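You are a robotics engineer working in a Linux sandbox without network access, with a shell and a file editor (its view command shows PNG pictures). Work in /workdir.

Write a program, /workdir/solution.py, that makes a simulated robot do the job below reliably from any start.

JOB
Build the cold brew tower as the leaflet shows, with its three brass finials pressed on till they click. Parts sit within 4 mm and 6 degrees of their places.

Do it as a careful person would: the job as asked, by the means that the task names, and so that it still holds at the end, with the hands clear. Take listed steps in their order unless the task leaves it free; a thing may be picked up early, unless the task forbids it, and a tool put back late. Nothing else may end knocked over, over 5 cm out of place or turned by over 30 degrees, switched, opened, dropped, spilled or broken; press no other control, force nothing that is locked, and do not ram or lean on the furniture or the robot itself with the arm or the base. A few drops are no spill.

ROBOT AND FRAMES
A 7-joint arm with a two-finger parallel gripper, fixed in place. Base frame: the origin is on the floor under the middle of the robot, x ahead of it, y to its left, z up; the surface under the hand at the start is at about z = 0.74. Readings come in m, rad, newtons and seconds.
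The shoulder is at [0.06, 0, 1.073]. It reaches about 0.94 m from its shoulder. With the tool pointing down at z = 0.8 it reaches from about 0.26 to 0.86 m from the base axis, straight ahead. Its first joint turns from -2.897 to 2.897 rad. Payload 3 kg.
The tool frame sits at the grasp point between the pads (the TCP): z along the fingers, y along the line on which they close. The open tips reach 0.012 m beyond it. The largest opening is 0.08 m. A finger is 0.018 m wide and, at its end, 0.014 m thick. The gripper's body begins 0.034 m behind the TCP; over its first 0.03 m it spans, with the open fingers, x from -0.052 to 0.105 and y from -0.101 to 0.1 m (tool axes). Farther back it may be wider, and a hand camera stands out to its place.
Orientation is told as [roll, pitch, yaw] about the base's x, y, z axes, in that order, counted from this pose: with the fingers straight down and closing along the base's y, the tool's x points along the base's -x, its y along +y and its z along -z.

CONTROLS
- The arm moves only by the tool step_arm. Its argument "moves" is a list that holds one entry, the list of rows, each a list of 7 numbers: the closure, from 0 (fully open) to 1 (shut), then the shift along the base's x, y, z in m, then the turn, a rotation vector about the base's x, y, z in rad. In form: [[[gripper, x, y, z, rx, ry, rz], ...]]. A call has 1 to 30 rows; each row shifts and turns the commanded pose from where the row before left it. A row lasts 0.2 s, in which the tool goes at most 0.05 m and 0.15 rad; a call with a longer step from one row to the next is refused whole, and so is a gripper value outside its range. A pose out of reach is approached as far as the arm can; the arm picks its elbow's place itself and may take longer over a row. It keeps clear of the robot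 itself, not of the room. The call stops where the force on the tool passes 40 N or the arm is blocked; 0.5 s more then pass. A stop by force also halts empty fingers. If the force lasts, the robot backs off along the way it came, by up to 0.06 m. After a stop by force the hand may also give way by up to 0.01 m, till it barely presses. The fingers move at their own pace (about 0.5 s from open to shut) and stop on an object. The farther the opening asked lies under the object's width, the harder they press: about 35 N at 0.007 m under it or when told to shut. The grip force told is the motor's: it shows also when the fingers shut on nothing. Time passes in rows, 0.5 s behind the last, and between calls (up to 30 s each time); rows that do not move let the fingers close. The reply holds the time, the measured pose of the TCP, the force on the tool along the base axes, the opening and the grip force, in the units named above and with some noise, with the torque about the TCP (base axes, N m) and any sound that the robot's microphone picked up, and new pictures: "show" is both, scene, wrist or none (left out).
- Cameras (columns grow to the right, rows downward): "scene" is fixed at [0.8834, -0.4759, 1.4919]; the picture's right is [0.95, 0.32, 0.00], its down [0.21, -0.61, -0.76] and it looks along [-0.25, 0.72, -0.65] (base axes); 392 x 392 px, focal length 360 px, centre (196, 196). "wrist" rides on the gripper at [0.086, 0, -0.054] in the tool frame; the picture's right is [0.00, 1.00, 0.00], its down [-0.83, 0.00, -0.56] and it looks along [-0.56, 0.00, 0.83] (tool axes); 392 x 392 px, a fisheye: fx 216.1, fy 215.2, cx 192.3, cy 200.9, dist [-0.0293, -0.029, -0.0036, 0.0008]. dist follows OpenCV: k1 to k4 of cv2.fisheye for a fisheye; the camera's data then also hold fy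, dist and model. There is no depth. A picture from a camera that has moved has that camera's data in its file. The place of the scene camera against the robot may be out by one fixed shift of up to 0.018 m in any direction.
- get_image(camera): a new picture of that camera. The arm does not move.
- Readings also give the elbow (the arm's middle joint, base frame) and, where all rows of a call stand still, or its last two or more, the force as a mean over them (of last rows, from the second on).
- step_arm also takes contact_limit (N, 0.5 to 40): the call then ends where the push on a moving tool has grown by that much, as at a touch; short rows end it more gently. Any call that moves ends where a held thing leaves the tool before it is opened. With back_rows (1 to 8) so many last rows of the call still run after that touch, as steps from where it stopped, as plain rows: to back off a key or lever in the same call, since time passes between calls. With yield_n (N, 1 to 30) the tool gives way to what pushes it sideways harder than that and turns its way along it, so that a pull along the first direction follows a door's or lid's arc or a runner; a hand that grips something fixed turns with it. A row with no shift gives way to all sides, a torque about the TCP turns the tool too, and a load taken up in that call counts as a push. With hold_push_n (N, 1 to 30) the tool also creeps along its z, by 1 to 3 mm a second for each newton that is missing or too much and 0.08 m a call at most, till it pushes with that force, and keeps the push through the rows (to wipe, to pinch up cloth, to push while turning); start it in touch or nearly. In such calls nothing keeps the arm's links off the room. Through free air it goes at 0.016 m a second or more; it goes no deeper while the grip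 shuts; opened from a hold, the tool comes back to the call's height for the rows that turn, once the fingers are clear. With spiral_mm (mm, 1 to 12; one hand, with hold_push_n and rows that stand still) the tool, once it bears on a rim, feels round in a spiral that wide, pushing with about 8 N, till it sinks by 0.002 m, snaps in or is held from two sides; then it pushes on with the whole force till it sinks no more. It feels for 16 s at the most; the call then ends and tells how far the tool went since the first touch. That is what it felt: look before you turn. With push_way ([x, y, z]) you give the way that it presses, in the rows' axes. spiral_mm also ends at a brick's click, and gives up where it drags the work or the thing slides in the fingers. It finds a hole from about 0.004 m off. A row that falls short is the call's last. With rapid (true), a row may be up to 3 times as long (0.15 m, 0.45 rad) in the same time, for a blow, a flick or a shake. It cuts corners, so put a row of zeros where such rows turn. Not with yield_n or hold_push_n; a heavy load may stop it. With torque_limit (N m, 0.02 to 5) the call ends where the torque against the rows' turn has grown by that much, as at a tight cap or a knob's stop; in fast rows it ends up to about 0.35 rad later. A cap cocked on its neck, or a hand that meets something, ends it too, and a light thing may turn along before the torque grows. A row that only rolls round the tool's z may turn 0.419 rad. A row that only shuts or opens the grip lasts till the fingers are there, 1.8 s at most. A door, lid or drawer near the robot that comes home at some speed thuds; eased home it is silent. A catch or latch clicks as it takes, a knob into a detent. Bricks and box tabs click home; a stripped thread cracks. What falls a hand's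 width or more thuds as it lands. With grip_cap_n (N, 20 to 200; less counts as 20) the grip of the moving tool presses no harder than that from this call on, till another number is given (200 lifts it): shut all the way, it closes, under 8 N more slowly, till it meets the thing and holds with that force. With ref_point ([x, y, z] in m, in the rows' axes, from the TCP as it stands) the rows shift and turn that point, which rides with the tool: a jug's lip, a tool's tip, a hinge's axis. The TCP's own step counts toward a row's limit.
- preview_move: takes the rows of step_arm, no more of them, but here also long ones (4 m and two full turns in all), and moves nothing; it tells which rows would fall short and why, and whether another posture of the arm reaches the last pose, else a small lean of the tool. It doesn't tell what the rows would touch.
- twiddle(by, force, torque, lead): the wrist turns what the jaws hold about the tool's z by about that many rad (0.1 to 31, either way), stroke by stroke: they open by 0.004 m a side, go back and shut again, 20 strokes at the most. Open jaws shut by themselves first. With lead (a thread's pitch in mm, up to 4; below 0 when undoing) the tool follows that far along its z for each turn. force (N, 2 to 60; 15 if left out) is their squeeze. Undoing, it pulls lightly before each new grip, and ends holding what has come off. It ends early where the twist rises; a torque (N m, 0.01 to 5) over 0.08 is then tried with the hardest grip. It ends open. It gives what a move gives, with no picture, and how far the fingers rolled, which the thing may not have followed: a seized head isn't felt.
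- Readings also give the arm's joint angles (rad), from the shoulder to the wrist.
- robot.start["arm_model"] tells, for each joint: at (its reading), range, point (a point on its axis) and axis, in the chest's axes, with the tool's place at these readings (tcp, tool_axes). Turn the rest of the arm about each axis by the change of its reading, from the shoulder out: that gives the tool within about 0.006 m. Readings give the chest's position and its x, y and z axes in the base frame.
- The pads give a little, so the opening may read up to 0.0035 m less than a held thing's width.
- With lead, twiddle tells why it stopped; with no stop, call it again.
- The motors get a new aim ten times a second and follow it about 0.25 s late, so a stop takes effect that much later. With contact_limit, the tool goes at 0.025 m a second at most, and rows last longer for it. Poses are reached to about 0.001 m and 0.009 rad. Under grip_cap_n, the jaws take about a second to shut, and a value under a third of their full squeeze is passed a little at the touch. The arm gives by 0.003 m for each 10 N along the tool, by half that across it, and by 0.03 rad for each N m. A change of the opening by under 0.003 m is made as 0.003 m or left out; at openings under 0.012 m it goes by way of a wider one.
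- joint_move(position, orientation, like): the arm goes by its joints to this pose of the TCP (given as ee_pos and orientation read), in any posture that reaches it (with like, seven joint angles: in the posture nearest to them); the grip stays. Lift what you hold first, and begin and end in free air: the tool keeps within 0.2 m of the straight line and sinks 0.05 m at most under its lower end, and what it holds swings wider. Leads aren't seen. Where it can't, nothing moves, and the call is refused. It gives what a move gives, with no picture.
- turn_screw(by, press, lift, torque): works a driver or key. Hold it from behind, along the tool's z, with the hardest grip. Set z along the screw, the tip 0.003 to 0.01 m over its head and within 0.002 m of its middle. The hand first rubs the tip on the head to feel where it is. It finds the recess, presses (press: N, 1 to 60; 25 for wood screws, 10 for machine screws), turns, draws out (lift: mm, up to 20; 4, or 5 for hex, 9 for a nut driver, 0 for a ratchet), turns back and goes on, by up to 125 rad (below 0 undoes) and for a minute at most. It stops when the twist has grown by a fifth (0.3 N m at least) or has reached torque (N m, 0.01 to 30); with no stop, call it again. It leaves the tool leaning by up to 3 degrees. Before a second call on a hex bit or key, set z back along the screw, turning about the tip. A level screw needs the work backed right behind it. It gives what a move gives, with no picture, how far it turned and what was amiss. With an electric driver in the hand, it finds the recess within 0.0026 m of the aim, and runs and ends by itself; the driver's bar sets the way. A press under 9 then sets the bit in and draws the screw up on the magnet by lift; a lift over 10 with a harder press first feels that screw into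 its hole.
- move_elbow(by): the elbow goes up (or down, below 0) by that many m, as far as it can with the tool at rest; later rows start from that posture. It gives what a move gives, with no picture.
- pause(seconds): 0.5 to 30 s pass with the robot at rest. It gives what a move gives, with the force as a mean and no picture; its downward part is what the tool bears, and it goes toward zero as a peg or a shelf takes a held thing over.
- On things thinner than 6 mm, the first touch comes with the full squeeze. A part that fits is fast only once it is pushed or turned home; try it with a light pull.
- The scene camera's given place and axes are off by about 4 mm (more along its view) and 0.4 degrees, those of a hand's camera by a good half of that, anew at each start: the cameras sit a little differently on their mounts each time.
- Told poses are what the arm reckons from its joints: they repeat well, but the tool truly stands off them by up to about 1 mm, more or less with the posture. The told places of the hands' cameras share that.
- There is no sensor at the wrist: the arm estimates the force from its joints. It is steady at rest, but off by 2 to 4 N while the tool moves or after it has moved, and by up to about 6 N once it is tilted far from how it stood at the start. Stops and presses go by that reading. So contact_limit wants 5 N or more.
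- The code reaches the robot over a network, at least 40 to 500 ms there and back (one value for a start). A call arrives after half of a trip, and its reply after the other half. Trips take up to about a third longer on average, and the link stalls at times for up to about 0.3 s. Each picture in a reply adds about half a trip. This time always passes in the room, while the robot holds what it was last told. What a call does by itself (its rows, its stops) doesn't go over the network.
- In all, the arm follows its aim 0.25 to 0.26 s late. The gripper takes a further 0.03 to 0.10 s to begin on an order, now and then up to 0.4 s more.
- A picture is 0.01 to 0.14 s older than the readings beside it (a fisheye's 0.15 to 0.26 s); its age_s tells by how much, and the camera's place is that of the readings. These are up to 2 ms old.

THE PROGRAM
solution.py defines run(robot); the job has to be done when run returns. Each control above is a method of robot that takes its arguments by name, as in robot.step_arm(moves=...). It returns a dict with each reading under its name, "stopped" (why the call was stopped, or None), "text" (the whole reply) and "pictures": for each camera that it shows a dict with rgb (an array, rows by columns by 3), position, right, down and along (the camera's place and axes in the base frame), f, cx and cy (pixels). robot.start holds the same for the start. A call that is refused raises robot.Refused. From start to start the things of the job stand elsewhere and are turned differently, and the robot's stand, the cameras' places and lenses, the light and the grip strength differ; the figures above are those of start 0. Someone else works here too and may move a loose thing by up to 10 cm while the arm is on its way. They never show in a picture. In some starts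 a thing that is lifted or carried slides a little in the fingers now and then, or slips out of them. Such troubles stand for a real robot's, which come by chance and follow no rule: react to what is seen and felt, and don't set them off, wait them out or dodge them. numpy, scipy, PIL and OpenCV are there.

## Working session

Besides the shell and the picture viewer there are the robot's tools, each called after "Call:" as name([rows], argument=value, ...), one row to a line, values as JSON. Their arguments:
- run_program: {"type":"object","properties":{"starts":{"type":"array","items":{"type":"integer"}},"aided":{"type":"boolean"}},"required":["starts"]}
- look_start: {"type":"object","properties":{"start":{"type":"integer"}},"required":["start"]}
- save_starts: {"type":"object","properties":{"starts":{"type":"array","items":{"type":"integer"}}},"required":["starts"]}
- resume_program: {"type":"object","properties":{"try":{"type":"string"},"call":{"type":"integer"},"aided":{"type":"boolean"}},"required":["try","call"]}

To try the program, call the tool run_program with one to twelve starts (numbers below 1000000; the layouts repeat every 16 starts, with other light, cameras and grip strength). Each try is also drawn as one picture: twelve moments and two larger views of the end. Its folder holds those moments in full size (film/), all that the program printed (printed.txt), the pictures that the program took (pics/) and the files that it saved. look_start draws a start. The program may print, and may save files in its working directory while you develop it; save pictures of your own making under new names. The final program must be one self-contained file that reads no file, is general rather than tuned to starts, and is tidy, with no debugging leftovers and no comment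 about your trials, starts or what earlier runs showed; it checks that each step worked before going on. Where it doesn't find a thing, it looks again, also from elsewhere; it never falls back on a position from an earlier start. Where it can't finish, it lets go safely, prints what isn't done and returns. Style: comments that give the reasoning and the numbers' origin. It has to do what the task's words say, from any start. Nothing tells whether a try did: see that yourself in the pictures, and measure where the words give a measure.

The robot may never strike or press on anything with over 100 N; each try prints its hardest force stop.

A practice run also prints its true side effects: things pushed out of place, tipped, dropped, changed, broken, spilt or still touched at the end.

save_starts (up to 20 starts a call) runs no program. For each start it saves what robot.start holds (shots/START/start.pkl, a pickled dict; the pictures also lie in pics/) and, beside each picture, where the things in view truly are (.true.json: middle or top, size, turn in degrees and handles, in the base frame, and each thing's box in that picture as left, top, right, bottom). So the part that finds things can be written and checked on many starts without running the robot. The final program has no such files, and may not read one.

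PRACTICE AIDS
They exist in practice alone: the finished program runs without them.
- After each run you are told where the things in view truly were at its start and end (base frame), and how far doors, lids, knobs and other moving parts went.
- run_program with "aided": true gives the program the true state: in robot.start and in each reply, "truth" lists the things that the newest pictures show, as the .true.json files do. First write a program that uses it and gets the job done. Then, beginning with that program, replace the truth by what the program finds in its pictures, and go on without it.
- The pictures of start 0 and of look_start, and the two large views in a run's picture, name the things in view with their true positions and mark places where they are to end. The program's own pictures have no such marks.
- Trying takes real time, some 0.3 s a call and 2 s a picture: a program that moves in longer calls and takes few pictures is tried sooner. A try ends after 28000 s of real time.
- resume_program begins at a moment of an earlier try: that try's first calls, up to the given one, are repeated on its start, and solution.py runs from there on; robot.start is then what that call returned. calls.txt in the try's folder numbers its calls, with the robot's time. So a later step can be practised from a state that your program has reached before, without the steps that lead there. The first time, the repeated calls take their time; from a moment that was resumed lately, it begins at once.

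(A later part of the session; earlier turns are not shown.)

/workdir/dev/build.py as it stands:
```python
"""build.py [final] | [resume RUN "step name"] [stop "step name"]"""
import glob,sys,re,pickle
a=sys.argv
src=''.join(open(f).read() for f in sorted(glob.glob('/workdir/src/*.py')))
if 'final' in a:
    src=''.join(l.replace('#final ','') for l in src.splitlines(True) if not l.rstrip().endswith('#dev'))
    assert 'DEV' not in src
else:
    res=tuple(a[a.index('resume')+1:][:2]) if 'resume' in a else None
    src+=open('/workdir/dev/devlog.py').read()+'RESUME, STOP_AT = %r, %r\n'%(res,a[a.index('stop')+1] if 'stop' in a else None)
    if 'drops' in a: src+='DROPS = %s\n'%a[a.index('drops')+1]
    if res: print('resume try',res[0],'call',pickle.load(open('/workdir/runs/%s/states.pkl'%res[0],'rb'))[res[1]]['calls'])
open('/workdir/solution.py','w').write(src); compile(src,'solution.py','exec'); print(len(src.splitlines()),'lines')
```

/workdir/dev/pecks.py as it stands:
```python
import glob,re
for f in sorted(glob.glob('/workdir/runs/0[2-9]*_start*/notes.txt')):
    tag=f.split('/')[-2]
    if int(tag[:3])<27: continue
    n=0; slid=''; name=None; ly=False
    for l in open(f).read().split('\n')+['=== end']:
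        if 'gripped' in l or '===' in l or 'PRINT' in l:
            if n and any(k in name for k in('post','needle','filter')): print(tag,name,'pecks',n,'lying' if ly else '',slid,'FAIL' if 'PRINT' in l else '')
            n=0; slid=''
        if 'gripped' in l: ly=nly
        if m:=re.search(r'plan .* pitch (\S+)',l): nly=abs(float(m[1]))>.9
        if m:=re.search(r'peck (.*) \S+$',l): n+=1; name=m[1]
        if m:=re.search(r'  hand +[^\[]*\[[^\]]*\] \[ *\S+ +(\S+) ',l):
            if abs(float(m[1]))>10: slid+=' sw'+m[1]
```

View /workdir/v/a.png

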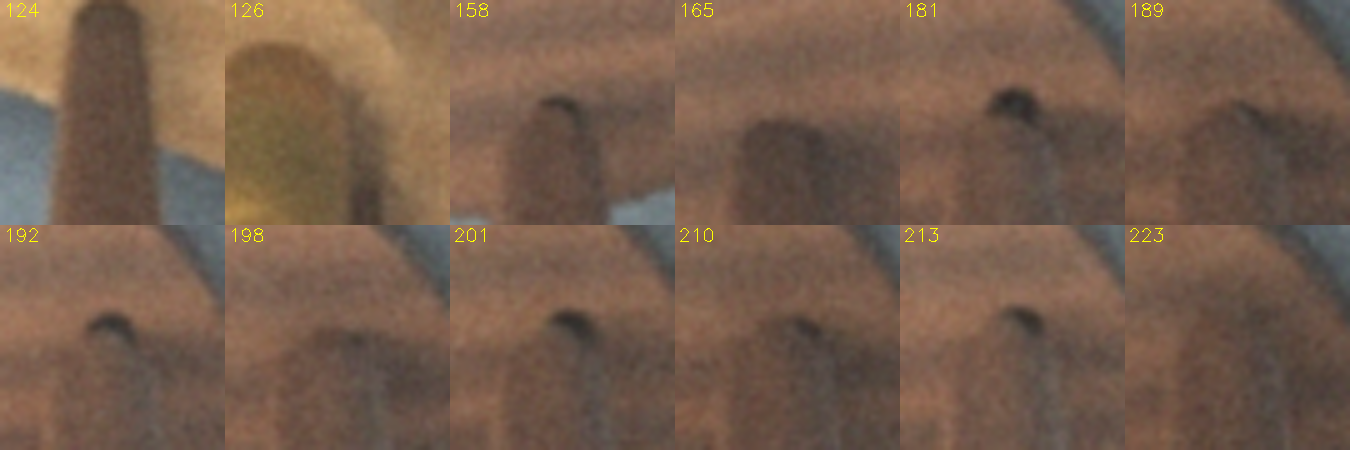

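```bash
cd /workdir; md5sum solution.py dev/solution_v10_final.py; wc -l solution.py; diff -rq src dev/src_v10_backup; python3 dev/lint.py; ls runs | tail -15
```

```text
efa1a7b11f5e4a1a8a187be700685993  solution.py
efa1a7b11f5e4a1a8a187be700685993  dev/solution_v10_final.py
2377 solution.py
  no doc __init__
  no doc __init__
  no doc __init__
  no doc __init__
  no doc __init__
2377 lines; over 120: 0 over 130: 0 max 120
052_start163
052_start164
052_start165
053_start166
053_start167
053_start168
053_start169
053_start170
053_start171
053_start172
053_start173
053_start174
053_start175
053_start176
053_start177
```

```bash
cd /workdir; grep -n "PECKS\|SWINGS\|def pass_gate\|as_euler" src/*.py; python3 dev/pecks.py 2>&1 | tail -60
```

```text
src/e_arm.py:39:        yaw, roll, pitch = Rotation.from_matrix(self.aim_axes @ FINGERS_DOWN).as_euler("ZXY")
src/e_arm.py:87:        orientation = Rotation.from_matrix(pose.axes @ FINGERS_DOWN).as_euler("xyz")
src/h_job.py:9:PECKS = [r * heading(sixth * np.pi / 3) for r in (0.0009, 0.0018) for sixth in (0, 3, 1, 4, 2, 5)]
src/h_job.py:10:SWINGS = [np.array([x, 0, 0]) for x in (0.003, -0.003, 0.0055, -0.0055, 0.008, -0.008)]
src/h_job.py:208:    def pass_gate(self, step, yaw, number):
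src/h_job.py:213:        for tries, peck in enumerate([np.zeros(3)] * 2 + SWINGS * (self.held.shape.tips > 0.055) + PECKS):
028_start35 walnut post 2 pecks 18 lying  sw252. FAIL
028_start35 walnut post, set aside pecks 5 lying  sw205. sw-205. sw-205. sw-205. sw-205. 
028_start35 walnut post 2 pecks 18 lying  FAIL
028_start35 walnut post, set aside pecks 18 lying  FAIL
028_start35 walnut post, set aside pecks 18 lying  FAIL
028_start35 walnut post, set aside pecks 18 lying  FAIL
028_start35 walnut post, set aside pecks 18 lying  FAIL
031_start64 walnut post 2 pecks 1   sw120. 
031_start68 walnut post 1 pecks 3 lying  sw14. 
033_start204 walnut post 2 pecks 2   sw-131. 
033_start205 walnut post 2 pecks 1   sw-51. 
043_start218 needle pecks 14   
043_start219 walnut post 3 pecks 1   
043_start221 needle, set aside pecks 2 lying  
043_start222 needle, set aside pecks 2 lying  
043_start223 needle pecks 11 lying  sw-194. FAIL
044_start230 needle pecks 20 lying  sw-170. FAIL
044_start232 needle pecks 4   
044_start235 needle, set aside pecks 2   
045_start243 walnut post, set aside pecks 2 lying  sw-13. 
052_start155 needle, set aside pecks 2   
```

```bash
cd /workdir; sed -n 1,300p src/h_job.py
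```

```text
# --------------------------------------------------------------------------
# Taking parts and seating them.
# --------------------------------------------------------------------------

# Where to try again after landing on a rim: most seats leave 0.5 to 1 mm of play.
# A long part has more likely swung between the pads, which moves its foot along x.
PECKS = [r * heading(sixth * np.pi / 3) for r in (0.0009, 0.0018) for sixth in (0, 3, 1, 4, 2, 5)]
SWINGS = [np.array([x, 0, 0]) for x in (0.003, -0.003, 0.0055, -0.0055, 0.008, -0.008)]
CHAMFERED = ("walnut post", "beech post", "shelf", "finial", "needle")    # these find their way under a push


def slide_of(part):
    """How much lower a held part may hang: it can slide till it leaves the
    fingers, and a flat one can swing between them."""
    return max(part.shape.overlap, 0.025)


class Builder(Bench):
    """Works through the leaflet."""

    def __init__(self, robot):
        super().__init__(robot)
        self.steps = leaflet_steps()
        self.planner = None
        self.grip = None          # how the held part was taken,
        self.first_seen = None    # how it looked in the hand then,
        self.last_seen = None     # and how since
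        self.clicks_before = 0    # clicks heard before the latest part went to its seat
        self.undone = []          # what went wrong for good

    # ---- taking ----

    def approach(self, part, grip, pose, rise):
        """Measure the part from above and bring the open jaws over it.  There it gets
        a second look, as it may have been moved meanwhile.  Returns the pose for
        the grip, or None if things do not stand as they did for the plan."""
        self.arm.closure, yaw = 1 - grip.opening / FULL_OPENING, part.yaw
        slender = part.shape.height > 0.1 and not part.lying    # its sides are seen best from the slant
        outlook = self.outlook(pose, part.point([0, 0, grip.hold]), pose.tcp[2] + rise, overhead=not slender)
        view = self.look(outlook or pose.moved(rise * UP))
        if not (self.is_there(part, view, 0.005, adopt=True) and self.neighbours_there(part, view)):
            return None
        pose = grip.pose(part, pose.yaw + wrap(part.yaw - yaw))
        view = self.look(pose.moved(rise * UP))
        return pose if self.is_there(part, view, 0.003) and self.neighbours_there(part, view) else None

    def take(self, candidates, step):
        """Grip one of the candidates in a way that suits the step, and lift it."""
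        for _ in range(5):
            seat = step.seat(self.tower)
            plan = self.planner.plan(candidates, self.parts, step, seat)
            if plan is None:
                self.changed = True
                raise Trouble(f"no room for a grip on the {step.kind}")
            part, grip, pose = plan
            DEV.note("plan", part.kind, "r %.2f twist %.2f pitch %.2f lower %.2f" % (polar(part.at)[0], pose.twist, grip.pitch, grip.lower))  #dev
            rise = lift_for(part) + step.gates[0] * is_at(part, seat, 0.03)
            if pose := self.approach(part, grip, pose, rise):
                break
        else:
            raise Trouble(f"the {step.kind} was never where it was looked for")
        above = pose.moved(rise * UP)
        if np.linalg.norm(self.arm.tcp - above.tcp) > 0.002:
            self.travel(above)
        self.way_out = above.tcp[2]
        # The force reading may jump by itself, so only a second stop is believed.
        why = self.feel(pose) and self.feel(pose)
        if why is None:
            self.servo(np.zeros(3), pose.tcp, 0.001)
        if why or np.linalg.norm(self.arm.tcp - pose.tcp) > 0.002:
            self.planner.blocked.append(pose)
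            raise Trouble(f"the fingers did not get down round the {part.kind}")
        self.arm.jaws(0.0, show="wrist")
        DEV.note("gripped", part.kind, self.arm.opening, self.arm.reply["finger_force"])  #dev
        if abs(self.arm.opening - part.shape.width + 0.0008) > 0.0025:    # the pads give by 0.8 mm
            opening = self.arm.opening
            self.arm.jaws(grip.opening)
            self.doubt(part)
            raise Trouble(f"the jaws closed to {opening:.4f} on the {part.kind}")
        self.parts.remove(part)
        self.grip, self.haunts = grip, [part, replace(seat, built=False)]
        self.held = in_tool(part, self.arm.tcp, self.arm.axes)
        self.first_seen, _ = self.in_hand(self.view(), self.held, (0.001, 0.001, 0.0007, 0, 0.005, 0))
        self.held, self.first_seen = centred(self.held), centred(self.first_seen)
        self.last_seen = self.first_seen
        self.go([above], step=0.006)

    def in_hand(self, view, held, spread, search=()):
        """The held part as a picture shows it, in tool axes, and by how many of its
        outline points more than chance (one in five) lie on edges.  Slides and
        swings run up the picture, so only edges across that way count, unless
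        the part was taken lying and its distance is in doubt as well."""
        tcp, axes, level = self.arm.tcp, self.arm.axes, turn(self.arm.pose.yaw)
        found, _ = measure([view], in_room(held, tcp, axes), self.parts, spread, search, level, tcp)
        if spread[2] == 0.0007: DEV.fit("ref", view, in_room(held, tcp, axes), found, _, self.parts, level)  #dev
        points, normals = visible_outline(view, found, self.parts)
        if not len(points):
            return held, 0.0
        uv = view.project(found.point(points))
        offset, _ = view.edge_near(uv, normals, 2)
        edge = uv + offset[:, None] * normals
        on_edge = view.evidence(edge, normals) * np.exp(-offset ** 2 / 2)
        # Rings that are seen edge-on must not all claim the same edge.
        crowd = np.exp(-((edge[:, None] - edge) ** 2).sum(-1) / 2).sum(1)
        score = (on_edge - 0.2) / crowd @ np.maximum(normals[:, 1] ** 2, self.haunts[0].lying)
        if held.kind in ("finial", "needle"):
            # These show few such edges.  But brass is warm or dark, so where the top
            # should be and the picture is pale, the part is not.
            top = view.project(found.point((found.shape.height - np.arange(0.002, 0.015, SPACING))[:, None] * UP))
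            warm, _, light = tints(sample(view.rgb, top)).T
            score -= (ramp(warm, 0.3, 0.15) * ramp(light, 3.9, 4.3)) @ view.shows(top)
        return in_tool(found, tcp, axes), score

    def check_hand(self, view):
        """Follow the part if it has slid or swung between the pads.  A swing runs
        along the line of sight, where a fit wanders easily, so each freedom has to
        earn some outline points.  The sideways place is always taken as seen:
        then the camera's own error cancels against the seat's."""
        slides, swings = (2, np.arange(-slide_of(self.held), 0.006, 0.0007)), (4, span(0.3, 0.02))
        fits, ways = [], [(0, self.first_seen, (0.0003, 0.001, 0.0003, 0, 0.002, 0), ()),
                          (0, self.last_seen, (0.0003, 0.001, 0.0003, 0, 0.002, 0), ()),
                          (3, self.first_seen, (0.0003, 0.001, 0.01, 0, 0.002, 0), [slides]),
                          (8, self.first_seen, (0.001, 0.001, 0.01, 0, 0.1, 0), [slides, swings])]
        if self.haunts[0].lying:    # it may have slid across its length as it was lifted
            ways.append((12, self.first_seen, (0.01, 0.001, 0.01, 0, 0.1, 0),
                         [(0, span(0.012, 0.0015)), (2, span(0.015, 0.001)), swings]))
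        for cost, start, spread, search in ways:
            found, points = self.in_hand(view, start, spread, search)
            if not search:
                found = replace(start, at=np.array([start.at[0], found.at[1], start.at[2]]))
            fits.append((points - cost, found))
        points, found = max(fits, key=lambda fit: fit[0])
        DEV.hand("hand", self, view, fits, found)  #dev
        if points > 0:
            self.held = replace(found, at=self.held.at + found.at - self.last_seen.at,
                                axes=found.axes @ self.last_seen.axes.T @ self.held.axes)
            self.last_seen = found

    # ---- seating ----

    def servo(self, point, goal, within=0.00035):
        """Bring a point of the tool over the goal, by the readings.  The joints
        stick through steps under 1 mm, so a small step backs off first."""
        for _ in range(6):
            miss = (goal - self.arm.tcp - self.arm.axes @ point) * [1, 1, 0]
            size = np.linalg.norm(miss)
            DEV.trace(size)  #dev
            if size < within:
                break
            pose = self.arm.pose
            if size > 0.0012:
                self.go([pose.moved(miss)])
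            else:
                self.go([pose.moved(-0.0015 * miss / size)] * 2 + [pose.moved(0.6 * miss)])

    def pose_for(self, step, yaw, height):
        """The tool's pose that holds the part as it is to rest, so high over its seat."""
        seat, axis = step.seat(self.tower), FINGERS_DOWN @ self.held.axes[:, 2]
        pose = Pose(np.zeros(3), yaw, lean_toward(seat, yaw) - np.arctan2(axis[0], axis[2]))
        if step.caged:    # between the posts the hand can neither tilt nor shift
            if abs(pose.pitch) > 0.09 or abs(self.held.at[0] - self.grip.behind) > 0.003:
                raise Trouble(f"the {step.kind} hangs askew in the fingers")
            pose.pitch = 0.0
        if step.kind == "shelf":
            pose.yaw += wrap(seat.yaw - in_room(self.held, pose.tcp, pose.axes).yaw, THIRDS[1])
        return pose.moved(seat.at + height * UP - pose.axes @ self.held.at)

    def over_seat(self, step):
        return self.held_part().at[2] - step.seat(self.tower).at[2]

    def check_seat(self, step, view):
        """Measure what the part is to sit on.  False if the tower has been moved."""
        seen = []
        for name in (step.guide,) if step.guide else step.hosts:
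            host = self.tower[name]
            others = self.besides(host)
            if in_sight(view, host, others) > 0.1:
                spread = (0.002, 0.002, 0.0007, 0, 0, 0.02 * (host.kind in PERIODS))
                search = [(0, span(0.003, 0.001)), (1, span(0.003, 0.001))]
                found, support = measure([view], host, others, spread, search)
                DEV.fit("hover", view, host, found, support, others, turn(self.arm.pose.yaw))  #dev
                seen.append(support)
                if support >= SEEN:
                    carry_along(self.tower.values() if step.guide else [host], replace(host), found)
        return max(seen, default=1) > SEEN / 2

    def rod_top(self, step, view):
        """Where the rod ends that the lid has to be threaded on; it may lean."""
        rod = self.tower[step.threads]
        found, support = measure([view], rod, self.besides(rod), (0.0005, 0.0005, 0.0007, 0.03, 0.03, 0),
                                 [(3, span(0.05, 0.01)), (4, span(0.05, 0.01))])
        DEV.fit("rod", view, rod, found, support, self.besides(rod), turn(self.arm.pose.yaw))  #dev
        return (found if support >= SEEN else rod).point([0, 0, rod.shape.height])

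    def push(self, force):
        self.attempt([], rest=8, hold_push_n=force, push_way=[0, 0, -1])

    def descend(self, step, gate, end):
        """Down from over the gate until something is touched; slowly through the
        gate itself, so that a landing on a rim stays light."""
        lined_up, height = self.arm.pose, self.over_seat(step)
        heights = [*np.arange(height - 0.0012, max(gate - 0.004, end), -0.0012), end]
        return self.attempt([lined_up.moved((z - height) * UP) for z in heights], step=0.002 if end < 0 else 0.005,
                            contact_limit=TOUCH)

    def pass_gate(self, step, yaw, number):
        """From over one gate, down to over the next one or onto the seat."""
        gate, last = step.gates[number], number + 1 == len(step.gates)
        # Depths are felt to about 0.6 mm; a finial rests 1.5 mm high, on its catch.
        seated = np.clip(0.6 * gate, 0.0024, 0.003) + 0.0015 * (step.kind == "finial")
        for tries, peck in enumerate([np.zeros(3)] * 2 + SWINGS * (self.held.shape.tips > 0.055) + PECKS):
            if step.place and tries == 2:    # it is down, and hangs lower in the fingers than was seen
                seated = gate - 0.004 if gate else slide_of(self.held)
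            view = self.look()
            self.check_hand(view)
            if not self.check_seat(step, view):
                self.missing.append((self.tower["base"], []))
                raise Trouble(f"the place for the {step.kind} is not as it was")
            # The last move aims 6 mm too deep, so that it ends on the seat by touch,
            # and deeper by any slide, in case that was seen wrongly.
            end = (-0.006 - np.linalg.norm(self.last_seen.at - self.first_seen.at) if last
                   else min(step.gates[number + 1] + HOVER, gate - 0.004))
            goal = self.rod_top(step, view) if step.threads and number == 0 else step.seat(self.tower).at
            shift = (goal - step.seat(self.tower).at) * [1, 1, 0] + peck @ turn(yaw).T
            why = self.attempt([self.pose_for(step, yaw, gate + 0.003).moved(shift)], step=0.003, contact_limit=TOUCH)
            if why is None:
                if gate:
                    self.servo(self.held.at, step.seat(self.tower).at + shift, 0.00035 if last else 0.0007)
                DEV.note("miss", (self.held_part().at - step.seat(self.tower).at - shift) * 1e3)  #dev
                why = self.descend(step, gate, end)
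            DEV.note("down", (why or "")[:18], (self.held_part().at - step.seat(self.tower).at) * 1e3, self.arm.reply["ft_force"])  #dev
            if why is None and not last:
                return
            if last and seated < self.over_seat(step) < gate + (0.002 if step.kind in CHAMFERED else -0.003):
                self.push(10)
                DEV.note("  !! pushed", (self.held_part().at - step.seat(self.tower).at) * 1e3, self.arm.reply["ft_force"])  #dev
            self.check_hand(self.look())
            if last and self.over_seat(step) < seated and (why or self.over_seat(step) > end + 0.002):
                return
            DEV.note("  !! peck", step.name, self.over_seat(step) * 1e3)  #dev
            self.rise(self.pose_for(step, yaw, gate + HOVER))
        raise Trouble(f"the {step.kind} does not come to rest in its place")

    def carry(self, goal):
        """Take the held part to a pose, low and over the bare table as far as may be."""
        start, balls, cylinders = self.arm.pose, self.balls(), cylinders_of(self.parts)
        low = max(start.tcp[2], passing_height(start, balls), passing_height(goal, balls))
        if self.haunts[0].racked and apart(start.tcp, goal.tcp) > 0.11:
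            # A post leaves the rack on the robot's side, through a gap in the other row.
            rack = loose("rack", self.parts)[0]
            across = rack.axes[:, 1] * np.sign(rack.axes[:, 1] @ (SHOULDER - rack.at))
            way = (0.085 - (self.held_part().at - rack.at) @ across) * across
            if all(self.room.clearance(start.at_height(low).moved(share * way), balls, cylinders) > TIGHT
                   for share in np.linspace(0, 1, 12)):
                self.follow([start.at_height(low)] * 2 + [start := start.at_height(low).moved(way)], step=0.02)
        if pose := self.room.stopover(start.at_height(low), goal, self.held, balls, cylinders):
            self.travel(pose)
        self.travel(goal)

    def put(self, step):
        """Set the held part on its seat, let go and look at it."""
        _, pose = self.planner.seat_pose(self.grip, step, step.seat(self.tower), cylinders_of(self.parts),
                                         self.arm.pose.twist if step.place else 0.0)
        if pose is None:
            raise Trouble(f"no room for the hand at the {step.kind}'s place")
        # The part may have slid down on the way, so the last stretch is guarded.
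        hover, slide = self.pose_for(step, pose.yaw, step.gates[0] + HOVER), slide_of(self.held)
        DEV.drop(self, step)  #dev
        self.carry(hover.moved(slide * UP).within_reach())
        self.way_out = hover.tcp[2] + slide
        self.feel(hover)
        for number in range(len(step.gates)):
            self.pass_gate(step, pose.yaw, number)
        seat, foot = step.seat(self.tower), self.held_part().at
        # No hole has 2.5 mm of play: a part that went in farther aside hung askew in the fingers.
        askew = step.gates[-1] and apart(foot, seat.at) > 0.0025
        part = replace(seat, at=seat.at if askew else np.r_[foot[:2], seat.at[2]])
        clear = self.arm.pose.moved(max(lift_for(part) + 0.013, step.caged * (step.gates[0] + HOVER)) * UP)
        self.held, self.way_out = None, clear.tcp[2]
        self.parts.append(part)
        self.arm.jaws(self.grip.opening)
        self.rise(clear)
        self.way_out = None
        self.check_placed(part, self.look())
        return part

    def press_home(self, finial, clicks):
        """Press on the dome with the shut fingertips until there is one more than so
        many clicks; in a grip it would slide first.  True if that was heard."""
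        over = Pose(finial.at + (finial.shape.height + TIPS + 0.003) * UP, self.arm.pose.yaw)
        self.arm.closure = 1.0
        self.travel(over.moved(0.01 * UP), rest=2)
        self.way_out = over.tcp[2] + 0.02
        self.go([over], step=0.005, contact_limit=TOUCH)
        self.servo(np.zeros(3), over.tcp, 0.001)
        for force in (15, 22, 30, 30):    # no harder than needed; push fits take up to 30 N
            if self.arm.clicks == clicks:
                self.push(force)
```

```bash
cd /workdir; sed -n 25,110p src/e_arm.py; cat runs/053_start171/printed.txt | head -60
```

```text
    def tcp(self):
        return np.array(self.reply["ee_pos"], float)

    @property
    def axes(self):
        return tool_axes(self.reply)

    @property
    def opening(self):
        return self.reply["opening"]

    @property
    def pose(self):
        """The commanded pose."""
        yaw, roll, pitch = Rotation.from_matrix(self.aim_axes @ FINGERS_DOWN).as_euler("ZXY")
        return Pose(self.aim_tcp, yaw, pitch, roll * (abs(roll) > 0.03))    # less is only the arm's give

    def rows_to(self, pose, step):
        """Equal rows of at most step and 0.12 rad (0.15 are allowed)."""
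        shift = pose.tcp - self.aim_tcp
        rotation = Rotation.from_matrix(pose.axes @ self.aim_axes.T).as_rotvec()
        count = int(np.ceil(max(np.linalg.norm(shift) / step, np.linalg.norm(rotation) / 0.12, 1)))
        self.aim_tcp, self.aim_axes = pose.tcp, pose.axes
        return [[self.closure, *shift / count, *rotation / count]] * count

    def move(self, poses=(), step=0.03, rest=0, show=None, **guard):
        """Go through the poses, then stand for rest rows.  Returns why the move
        was stopped, or None."""
        rows = [row for pose in poses for row in self.rows_to(pose, step)] + [[self.closure] + [0] * 6] * rest
        while rows:
            batch, rows = np.array(rows[:30], float).tolist(), rows[30:]
            extra = {"show": show} if show and not rows else {}
            try:
                self.reply = self.robot.step_arm(moves=[batch], **extra, **guard)
            except self.robot.Refused as refusal:
                self.adopt(self.reply)
                return f"refused: {refusal}"
            DEV.call(self, batch, guard)  #dev
            self.clicks += any(sound in str(self.reply.get("heard")) for sound in ("click", "snap"))
            self.crashes += "crash" in str(self.reply.get("heard"))
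            why = self.reply["stopped"] or next((key for key in self.reply if key.startswith("out of reach")), None)
            if why:
                self.adopt(self.reply)
                return why
        # Free poses are reached to 1 mm and 0.009 rad; more means that a push has shifted the count.
        if np.linalg.norm(self.tcp - self.aim_tcp) > 0.0013 or np.linalg.norm(self.axes - self.aim_axes) > 0.018:
            self.adopt(self.reply)
        return None

    def jaws(self, opening, **options):
        self.closure = float(np.clip(1 - opening / FULL_OPENING, 0, 1))
        return self.move(rest=3, **options)

    def straighten(self):
        """The elbow drifts aside as the hand goes round, which costs reach and
        swings the forearm.  Bring it back to its highest; the tool keeps its pose."""
        pose, angles = self.pose, np.array(self.reply["joint angles"])
        wrist, elbow = pose.links[:2]
        if np.linalg.norm(self.reply["elbow"] - elbow) < 0.025 or not pose.possible():
            return
        angles[[0, 2, 4, 5, 6]] = polar(wrist)[1], 0.0, *pose.wrist_angles
        before = np.linalg.norm(self.reply["elbow"] - elbow)  #dev
        orientation = Rotation.from_matrix(pose.axes @ FINGERS_DOWN).as_euler("xyz")
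        try:
            self.adopt(self.robot.joint_move(position=pose.tcp.tolist(), orientation=orientation.tolist(),
                                             like=angles.tolist()))
        except self.robot.Refused:
            self.adopt(self.robot.move_elbow(by=0.15))
            DEV.note("  !! joint_move refused")  #dev
        DEV.note("elbow", before, np.linalg.norm(self.reply["elbow"] - elbow), np.array(self.reply["joint angles"]) - angles, (self.tcp - pose.tcp) * 1e3, self.reply["stopped"])  #dev
walnut post 3: the walnut post does not come to rest in its place
walnut post 3: the walnut post is not where it was let go
upper shelf: the shelf slipped out of the fingers
upper shelf: no room for a grip on the shelf
upper shelf: the needle slipped out of the fingers
needle: the needle slipped out of the fingers
needle: the needle slipped out of the fingers
needle: the needle slipped out of the fingers
needle: the needle slipped out of the fingers
The tower is built.
```

```bash
cd /workdir; ls runs/053_start171; wc -l runs/053_start171/calls.txt; ls runs/053_start171/pics | wc -l; cut -c1-220 runs/053_start171/calls.txt | tail -150 | head -150
```

```text
calls.txt
film
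film.png
pics
printed.txt
solution.py
989 runs/053_start171/calls.txt
584
840 1726.4 s step_arm
841 1728.9 s step_arm
842 1734.4 s step_arm
843 1735.3 s step_arm
844 1737.6 s step_arm
845 1738.5 s step_arm
846 1740.3 s step_arm
847 1741.6 s step_arm
848 1742.9 s step_arm
849 1744.2 s step_arm
850 1748.4 s step_arm
851 1749.3 s step_arm
852 1751.1 s step_arm
853 1754.0 s step_arm
854 1754.9 s step_arm
855 1761.5 s step_arm
856 1765.6 s step_arm
857 1767.4 s step_arm
858 1769.4 s step_arm
859 1770.9 s step_arm
860 1772.6 s step_arm
861 1779.8 s step_arm
862 1782.3 s step_arm
863 1783.4 s step_arm
864 1786.2 s step_arm
865 1787.5 s step_arm
866 1789.0 s step_arm
867 1791.5 s step_arm
868 1794.8 s step_arm
869 1800.5 s step_arm
870 1802.2 s joint_move
871 1804.5 s step_arm
872 1806.5 s step_arm
873 1807.8 s step_arm
874 1815.9 s step_arm
875 1817.1 s joint_move
876 1819.8 s step_arm
877 1823.0 s step_arm
878 1825.0 s step_arm
879 1826.5 s step_arm
880 1828.3 s step_arm
881 1833.3 s step_arm
882 1834.2 s step_arm
883 1836.3 s step_arm
884 1837.2 s step_arm
885 1839.3 s step_arm
886 1840.2 s step_arm
887 1841.6 s step_arm
888 1842.5 s step_arm
889 1844.5 s step_arm
890 1845.4 s step_arm
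891 1846.8 s step_arm
892 1847.7 s step_arm
893 1849.7 s step_arm
894 1850.7 s step_arm
895 1852.4 s step_arm
896 1854.7 s step_arm
897 1855.6 s step_arm
898 1859.7 s step_arm
899 1861.2 s step_arm
900 1863.0 s step_arm
901 1865.0 s step_arm
902 1866.5 s step_arm
903 1868.0 s step_arm
904 1869.3 s step_arm
905 1870.8 s step_arm
906 1871.9 s step_arm
907 1878.6 s step_arm
908 1879.9 s step_arm
909 1881.2 s step_arm
910 1885.6 s step_arm
911 1888.2 s step_arm
912 1889.7 s step_arm
913 1898.9 s step_arm
914 1900.8 s step_arm
915 1902.7 s step_arm
916 1904.7 s step_arm
917 1906.1 s step_arm
918 1907.9 s step_arm
919 1915.0 s step_arm
920 1917.4 s step_arm
921 1918.7 s step_arm
922 1920.2 s step_arm
923 1923.4 s step_arm
924 1925.3 s joint_move
925 1926.6 s step_arm
926 1930.8 s step_arm
927 1933.0 s step_arm
928 1934.3 s step_arm
929 1939.0 s step_arm
930 1942.4 s step_arm
931 1944.6 s step_arm
932 1946.1 s step_arm
933 1947.9 s step_arm
934 1950.4 s step_arm
935 1951.7 s step_arm
936 1953.2 s step_arm
937 1957.5 s step_arm
938 1958.8 s step_arm
939 1964.4 s step_arm
940 1965.7 s step_arm
941 1968.2 s step_arm
942 1971.1 s step_arm
943 1978.9 s step_arm
944 1980.2 s joint_move
945 1982.3 s step_arm
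946 1988.6 s step_arm
947 1990.6 s step_arm
948 1992.4 s step_arm
949 1994.2 s step_arm
950 2001.2 s step_arm
951 2003.8 s step_arm
952 2004.7 s step_arm
953 2006.8 s step_arm
954 2007.7 s step_arm
955 2009.5 s step_arm
956 2013.0 s step_arm
957 2013.9 s step_arm
958 2015.1 s step_arm
959 2016.4 s step_arm
960 2017.7 s step_arm
961 2021.9 s step_arm
962 2022.7 s step_arm
963 2024.5 s step_arm
964 2027.2 s step_arm
965 2028.1 s step_arm
966 2035.2 s step_arm
967 2037.1 s step_arm
968 2041.8 s step_arm
969 2044.7 s step_arm
970 2046.5 s step_arm
971 2048.0 s step_arm
972 2049.6 s step_arm
973 2053.8 s step_arm
974 2054.7 s step_arm
975 2060.8 s step_arm
976 2061.7 s step_arm
977 2063.3 s step_arm
978 2064.2 s step_arm
979 2065.9 s step_arm
980 2068.6 s step_arm
981 2069.5 s step_arm
982 2071.2 s step_arm
983 2074.0 s step_arm
984 2074.9 s step_arm
985 2076.6 s step_arm
986 2078.5 s step_arm
987 2079.4 s step_arm
988 2082.1 s step_arm
989 2083.3 s step_arm
```

```bash
cd /workdir; sed -n 300,520p src/h_job.py
```

```text
                self.push(force)
                DEV.note("pressed", force, (self.arm.tcp - over.tcp) * 1e3, self.arm.reply["ft_force"], self.arm.clicks)  #dev
        self.rise(over.at_height(self.way_out))
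        return self.arm.clicks > clicks

    def check_placed(self, part, view):
        """The part must stand as it was let go; if not, it counts as loose again."""
        others, level, spin = self.besides(part), turn(self.arm.pose.yaw), 0.02 * (part.kind == "shelf")
        seated, support = measure([view], part, others, (0.001, 0.001, 0.0007, 0.002, 0.002, spin),
                                  [(0, span(0.002, 0.001)), (1, span(0.002, 0.001))], level)
        DEV.fit("placed", view, part, seated, support, others, level)  #dev
        free, better = measure([view], part, others, (0.001, 0.001, 0.004, 0.08, 0.08, spin),
                               [(2, span(0.004, 0.001) + 0.003), (3, span(0.12, 0.03)), (4, span(0.12, 0.03))], level)
        DEV.fit("free", view, part, free, better, others, level)  #dev
        if better > support + 0.15 and (free.at[2] > part.at[2] + 0.002 or abs(free.lean - part.lean) > 0.05):
            part.at, part.axes, part.built = free.at, free.axes, False
            raise Trouble(f"the {part.kind} does not sit flat")
        if support < SEEN / 2:
            self.parts.remove(part)
            self.missing.append((replace(part, built=False, racked=False), [replace(part, built=False)]))
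            raise Trouble(f"the {part.kind} is not where it was let go")
        part.at, part.axes = np.r_[seated.at[:2], part.at[2]], turn(seated.yaw, part.lean)

    # ---- the whole job ----

    def put_back(self):
        if self.held:
            self.put(setting_down(self.haunts[0]))

    def shove(self, part, start, end):
        """Push a part along the table.  It may turn or roll on, so it is sought anew."""
        DEV.note("  !! shove", part.kind, part.middle, start.tcp, end.tcp, start.twist, start.pitch)  #dev
        self.arm.closure = 1.0
        self.travel(start.moved(SHOVE_RISE * UP), rest=2)
        self.way_out = start.tcp[2] + SHOVE_RISE
        self.go([start], step=0.005, contact_limit=TOUCH)
        self.attempt([end], step=0.005, contact_limit=TOUCH + 2)    # the part's own drag is under 2 N
        part.at = part.at + 0.8 * (self.arm.tcp - start.tcp) * [1, 1, 0]
        self.find_again(part)

    def make_room(self, step):
        """Move the loose parts that could not be taken at their turn; what cannot
        even be lifted is pushed, once its turn has come.  If that fails too, it may
        not lie where it seems to."""
        for _ in LOOSE_KINDS if self.changed else ():
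            candidates = loose(step.kind, self.parts)
            if clearing := self.planner.clearing(self.parts, self.tower, self.parked):
                part, parking = clearing
                DEV.note("=== park", part.kind, parking.place.middle, parking.place.lean)  #dev
                self.take([part], parking)
                part = self.put(parking)
                self.parked += [] if part.lying else [part]
            elif self.planner.plan(candidates, self.parts, step, step.seat(self.tower)):
                break
            elif shoves := [(part, *poses) for part in candidates
                            if not part.racked and (poses := self.planner.shoving(part, self.parts))]:
                self.shove(*shoves[0])
            else:
                for part in candidates:
                    if part.lying:
                        self.doubt(part)
                break
        self.changed = False

    def do(self, step):
        """One step of the leaflet, from whatever state an earlier trouble has left."""
        self.put_back()
        while self.missing:
            self.find_again(*self.missing[0])
            self.missing.pop(0)
        self.refuted = []
        if step.name not in self.tower:
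            self.make_room(step)
            self.take(loose(step.kind, self.parts), step)
            self.clicks_before = self.arm.clicks
            self.tower[step.name] = self.put(step)
        if step.kind == "finial" and not self.press_home(self.tower[step.name], self.clicks_before):
            self.undone.append(f"{step.name} did not click")

    def insist(self, name, action, *arguments):
        """Begin an action again after each trouble, eight times at the most."""
        for _ in range(8):
            try:
                return action(*arguments)
            except FAULTS as trouble:
                print(f"{name}: {trouble}")
                if not isinstance(trouble, Trouble): DEV.note("  !! FAULT", __import__("traceback").format_exc())  #dev
            if self.arm.crashes:
                raise Trouble("a glass has broken")
        raise Trouble(f"gave up on the {name}")

    def build(self):
        """The base is the leaflet's first step and is built on where it stands."""
        if not DEV.restore(self):  #dev
          self.insist("survey", self.survey); self.insist("calibration", self.refine_mount)  #dev
        #final self.insist("survey", self.survey)
        #final self.insist("calibration", self.refine_mount)
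        self.planner = Planner(self.room, self.steps)
        for step in self.steps:
            if step.name in self.tower: continue  #dev
            if DEV.checkpoint(self, step.name): return  #dev
            self.insist(step.name, self.do, step)

    def let_go(self):
        """Free the hand: put the part back, or else lower it until it touches."""
        try:
            self.put_back()
        except FAULTS:
            if self.held:
                self.feel(self.arm.pose.moved((TABLE - self.held_part().lowest - 0.005) * UP))
                self.held, self.way_out = None, self.arm.tcp[2] + 0.08
                self.arm.jaws(self.grip.opening)

    def stand_back(self):
        """Withdraw the hand, with a last look at the whole tower."""
        tower = as_one(list(self.tower.values()))
        pose = facing(tower.at - 0.12 * heading(polar(tower.at)[1]), 0.0)
        view = self.look(self.outlook(pose, tower.middle, tower.at[2] + tower.shape.height + 0.06))
        if self.locate(tower, view, without(self.parts, *self.tower.values()))[1] < SEEN:
            self.undone.append("the tower does not look as it was built")


def centred(held):
    """Once a part is free, the jaws centre it and square it to the pads."""
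    axis = held.axes[:, 2] * [1, 0, 1]
    squared = Rotation.from_rotvec(np.cross(held.axes[:, 2], axis)).as_matrix() @ held.axes
    return replace(held, at=held.at * [1, 0, 1], axes=squared)


def run(robot):
    """Build; however that ends, free the hand and withdraw it; then tell what is left."""
    robot = DEV.wrap(robot)  #dev
    builder = Builder(robot)
    for phase in (builder.build, builder.let_go, builder.stand_back):
        try:
            phase()
        except (*FAULTS, robot.Refused) as trouble:
            builder.undone.append(str(trouble))
        except Exception:  #dev
            DEV.save(builder); raise  #dev
        if builder.room is None:
            break
    left = [step.name for step in builder.steps if step.name not in builder.tower]
    if left:
        builder.undone.append("still to be placed: " + ", ".join(left))
    print("Not done: " + "; ".join(builder.undone) if builder.undone else "The tower is built.")
    DEV.save(builder)  #dev
```

```bash
cd /workdir; python3 dev/build.py; sed -n 1,200p dev/devlog.py
```

```text
2557 lines


class Dev:
    def __init__(self):
        self.lines, self.said, self.pending, self.truth = [], 0, None, None
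        self.log, self.clock, self.calls, self.states, self.sizes = [], 0, 0, {}, []
        np.set_printoptions(suppress=True, precision=3, linewidth=200)

    def note(self, *words):
        if self.sizes:
            words, self.sizes = words + ("servo", *self.sizes), []
        line = " ".join(map(str, ["%5.0f" % self.clock, *[np.round(w, 4) if isinstance(w, float) else w for w in words]]))
        if "again close" in line and self.truth:
            t = min(self.truth, key=lambda t: np.linalg.norm(np.subtract(t["centre"], words[2])))
            line += " T %s %s %s" % (t["name"].split()[-1], t["centre"], t.get("tilt"))
        self.lines.append(line)
        if LOUD or (any(k in line for k in ("!!", "SLID")) and not DROPS and "snap" not in line and "left the tool" not in line):
            self.said += 1
            if self.said < 9: real_print(line[:125])

    def hand(self, tag, b, view, fits, found):
        tcp, axes = b.arm.tcp, b.arm.axes
        self.fit(tag, view, in_room(b.last_seen, tcp, axes), in_room(found, tcp, axes), 0.0, b.parts, turn(b.arm.pose.yaw))
        self.lines[-1] += " pts " + str([round(float(f[0])) for f in fits])
        if np.linalg.norm((found.at - b.last_seen.at)[::2]) > 1e-6:
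            self.note("SLID", found.kind, tag, (found.at - b.last_seen.at) * 1e3, [round(float(f[0])) for f in fits])

    def call(self, arm, rows, guard):
        r = arm.reply
        self.clock = r["clock"]
        if r.get("truth"):
            self.truth = r["truth"]["things"] if isinstance(r["truth"], dict) else r["truth"]
            self.log.append(("truth", self.clock, self.truth))
        self.reply = {k: v for k, v in r.items() if k not in ("pictures", "truth")}
        self.log.append(("call", self.reply, guard, np.sum(rows, 0)))
        known = {"stopped", "text", "clock", "ee_pos", "orientation", "ft_force", "mean force", "wrist_torque", "opening",
                 "finger_force", "joint angles", "elbow", "pictures", "truth", "chest position", "chest axes",
                 "joints allow a turn about the tool's z of", "stops so far", "hardest press of base, trunk or arm so far"}
        extra = {k: v for k, v in r.items() if k not in known and not k.startswith('stopped')}
        if extra or (r["stopped"] and "contact_limit" not in guard):
            self.note("  !!", r["stopped"], extra, np.round(r["joint angles"], 2))

    def fit(self, tag, view, before, after, support, others, frame=np.eye(3)):
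        pack = lambda p: (p.kind, p.at.copy(), p.axes.copy())
        self.log.append(("fit", tag, np.array(view.picture["position"]), self.reply, pack(before), pack(after), support,
                         [pack(o) for o in others]))
        rot = Rotation.from_matrix(after.axes @ before.axes.T).as_rotvec() @ frame
        self.note("  %-6s %-13s sup %.2f d" % (tag, after.kind, support), np.round((after.at - before.at) @ frame * 1e3, 1), np.round(rot * 1e3))

    def rated(self, rated):
        best = sorted(rated, key=lambda r: -r[0])[:4]
        self.note("  rated", *["%.0f/%.2f(%.3f %.3f %.3f y%.2f l%.2f)" % (m, f[1], *f[0].middle, f[0].yaw, f[0].lean) for m, f in best])

    def drop(self, b, step):
        """Practice: let the part go somewhere along its carry, to try the recovery."""
        if step.place or not DROPS.get(step.name):
            return
        low, high = DROPS[step.name].pop(0)
        self.pending = [np.random.default_rng(int(abs(b.arm.tcp[0]) * 1e6)).integers(low, high + 1), b]

    def dropping(self, thing, k):
        rows, (n, b) = np.array(k["moves"][0]), self.pending
        if b.held is None:
            self.pending = None
            return thing(**k)
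        if len(rows) < n + 2 and "contact_limit" not in k:
            self.pending[0] = max(n - len(rows), 0)
            return thing(**k)
        self.pending = None
        if "contact_limit" in k:
            return thing(**k)
        rows = rows[:n + 2]
        rows[-2:, 0] = 1 - (b.held.shape.width + 0.008) / FULL_OPENING
        first = thing(moves=[rows.tolist() + [[rows[-1, 0], 0, 0, 0.02, 0, 0, 0]]])
        reply = dict(thing(moves=[[[1.0, 0, 0, 0, 0, 0, 0]] * 3]))
        self.note("  !! DROP", b.held.kind, n, in_room(b.held, np.array(first["ee_pos"]), tool_axes(first)).at - 0.02 * UP, first.get("heard"), reply["opening"])
        reply["stopped"] = "the held thing left the tool"
        return reply

    def trace(self, size):
        self.sizes.append(round(size * 1e3, 1))

    def wrap(self, robot):
        dev = self
        self.__init__()

        class Counting:
            def __getattr__(_, name):
                thing = getattr(robot, name)
                if not callable(thing) or name == "Refused":
                    return thing

                def call(**k):
                    reply = dev.dropping(thing, k) if dev.pending and name == "step_arm" else thing(**k)
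                    dev.calls += 1
                    return reply
                return call
        return Counting()

    def checkpoint(self, b, name):
        import pickle
        pack = lambda p: (p.kind, p.at.copy(), p.axes.copy(), p.built, p.racked)
        index = lambda p: [i for i, q in enumerate(b.parts) if q is p][0]
        self.states[name] = dict(calls=self.calls, mount=b.mount, parts=[pack(p) for p in b.parts],
                                 tower={k: index(p) for k, p in b.tower.items()}, parked=[index(p) for p in b.parked if p in b.parts],
                                 arm=(b.arm.closure, b.arm.aim_tcp, b.arm.aim_axes))
        self.states["room"] = (b.room.cells[0, 0], b.room.inland.astype(np.float16), b.room.leaflet and pack(b.room.leaflet))
        pickle.dump(self.states, open("states.pkl", "wb"))
        self.note("=== %s (call %d)" % (name, self.calls))
        return name == STOP_AT

    def restore(self, b):
        import pickle
        if not RESUME:
            return False
        self.states = pickle.load(open("/workdir/runs/%s/states.pkl" % RESUME[0], "rb"))
        s = self.states[RESUME[1]]
        self.calls, b.mount, b.parts = s["calls"], s["mount"], [Part(*p) for p in s["parts"]]
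        b.tower, b.parked = {k: b.parts[i] for k, i in s["tower"].items()}, [b.parts[i] for i in s["parked"]]
        b.arm.closure, b.arm.aim_tcp, b.arm.aim_axes = s["arm"]; b.changed = len(b.tower) == 1
        corner, inland, leaflet = self.states["room"]
        b.room = Room.__new__(Room); b.room.caution = 0
        x, y = np.meshgrid(*[np.arange(len(inland)) * CELL] * 2)
        b.room.cells, b.room.inland, b.room.leaflet = np.stack([x, y, 0 * x], -1) + corner, inland.astype(np.float32), leaflet and Part(*leaflet)
        return True

    def save(self, builder):
        import pickle
        pickle.dump((builder.mount, self.log), open("log.pkl", "wb"))
        open("notes.txt", "w").write("\n".join(self.lines) + "\n")
        print("built", len(builder.tower), "clicks", builder.arm.clicks)


def print_and_note(*words, print=print):
    DEV.lines.append("PRINT " + " ".join(map(str, words)))
    if not (DROPS and "slipped" in str(words)): print(*words)


DEV, LOUD, DROPS = Dev(), False, {}
real_print, print = print, print_and_note
```

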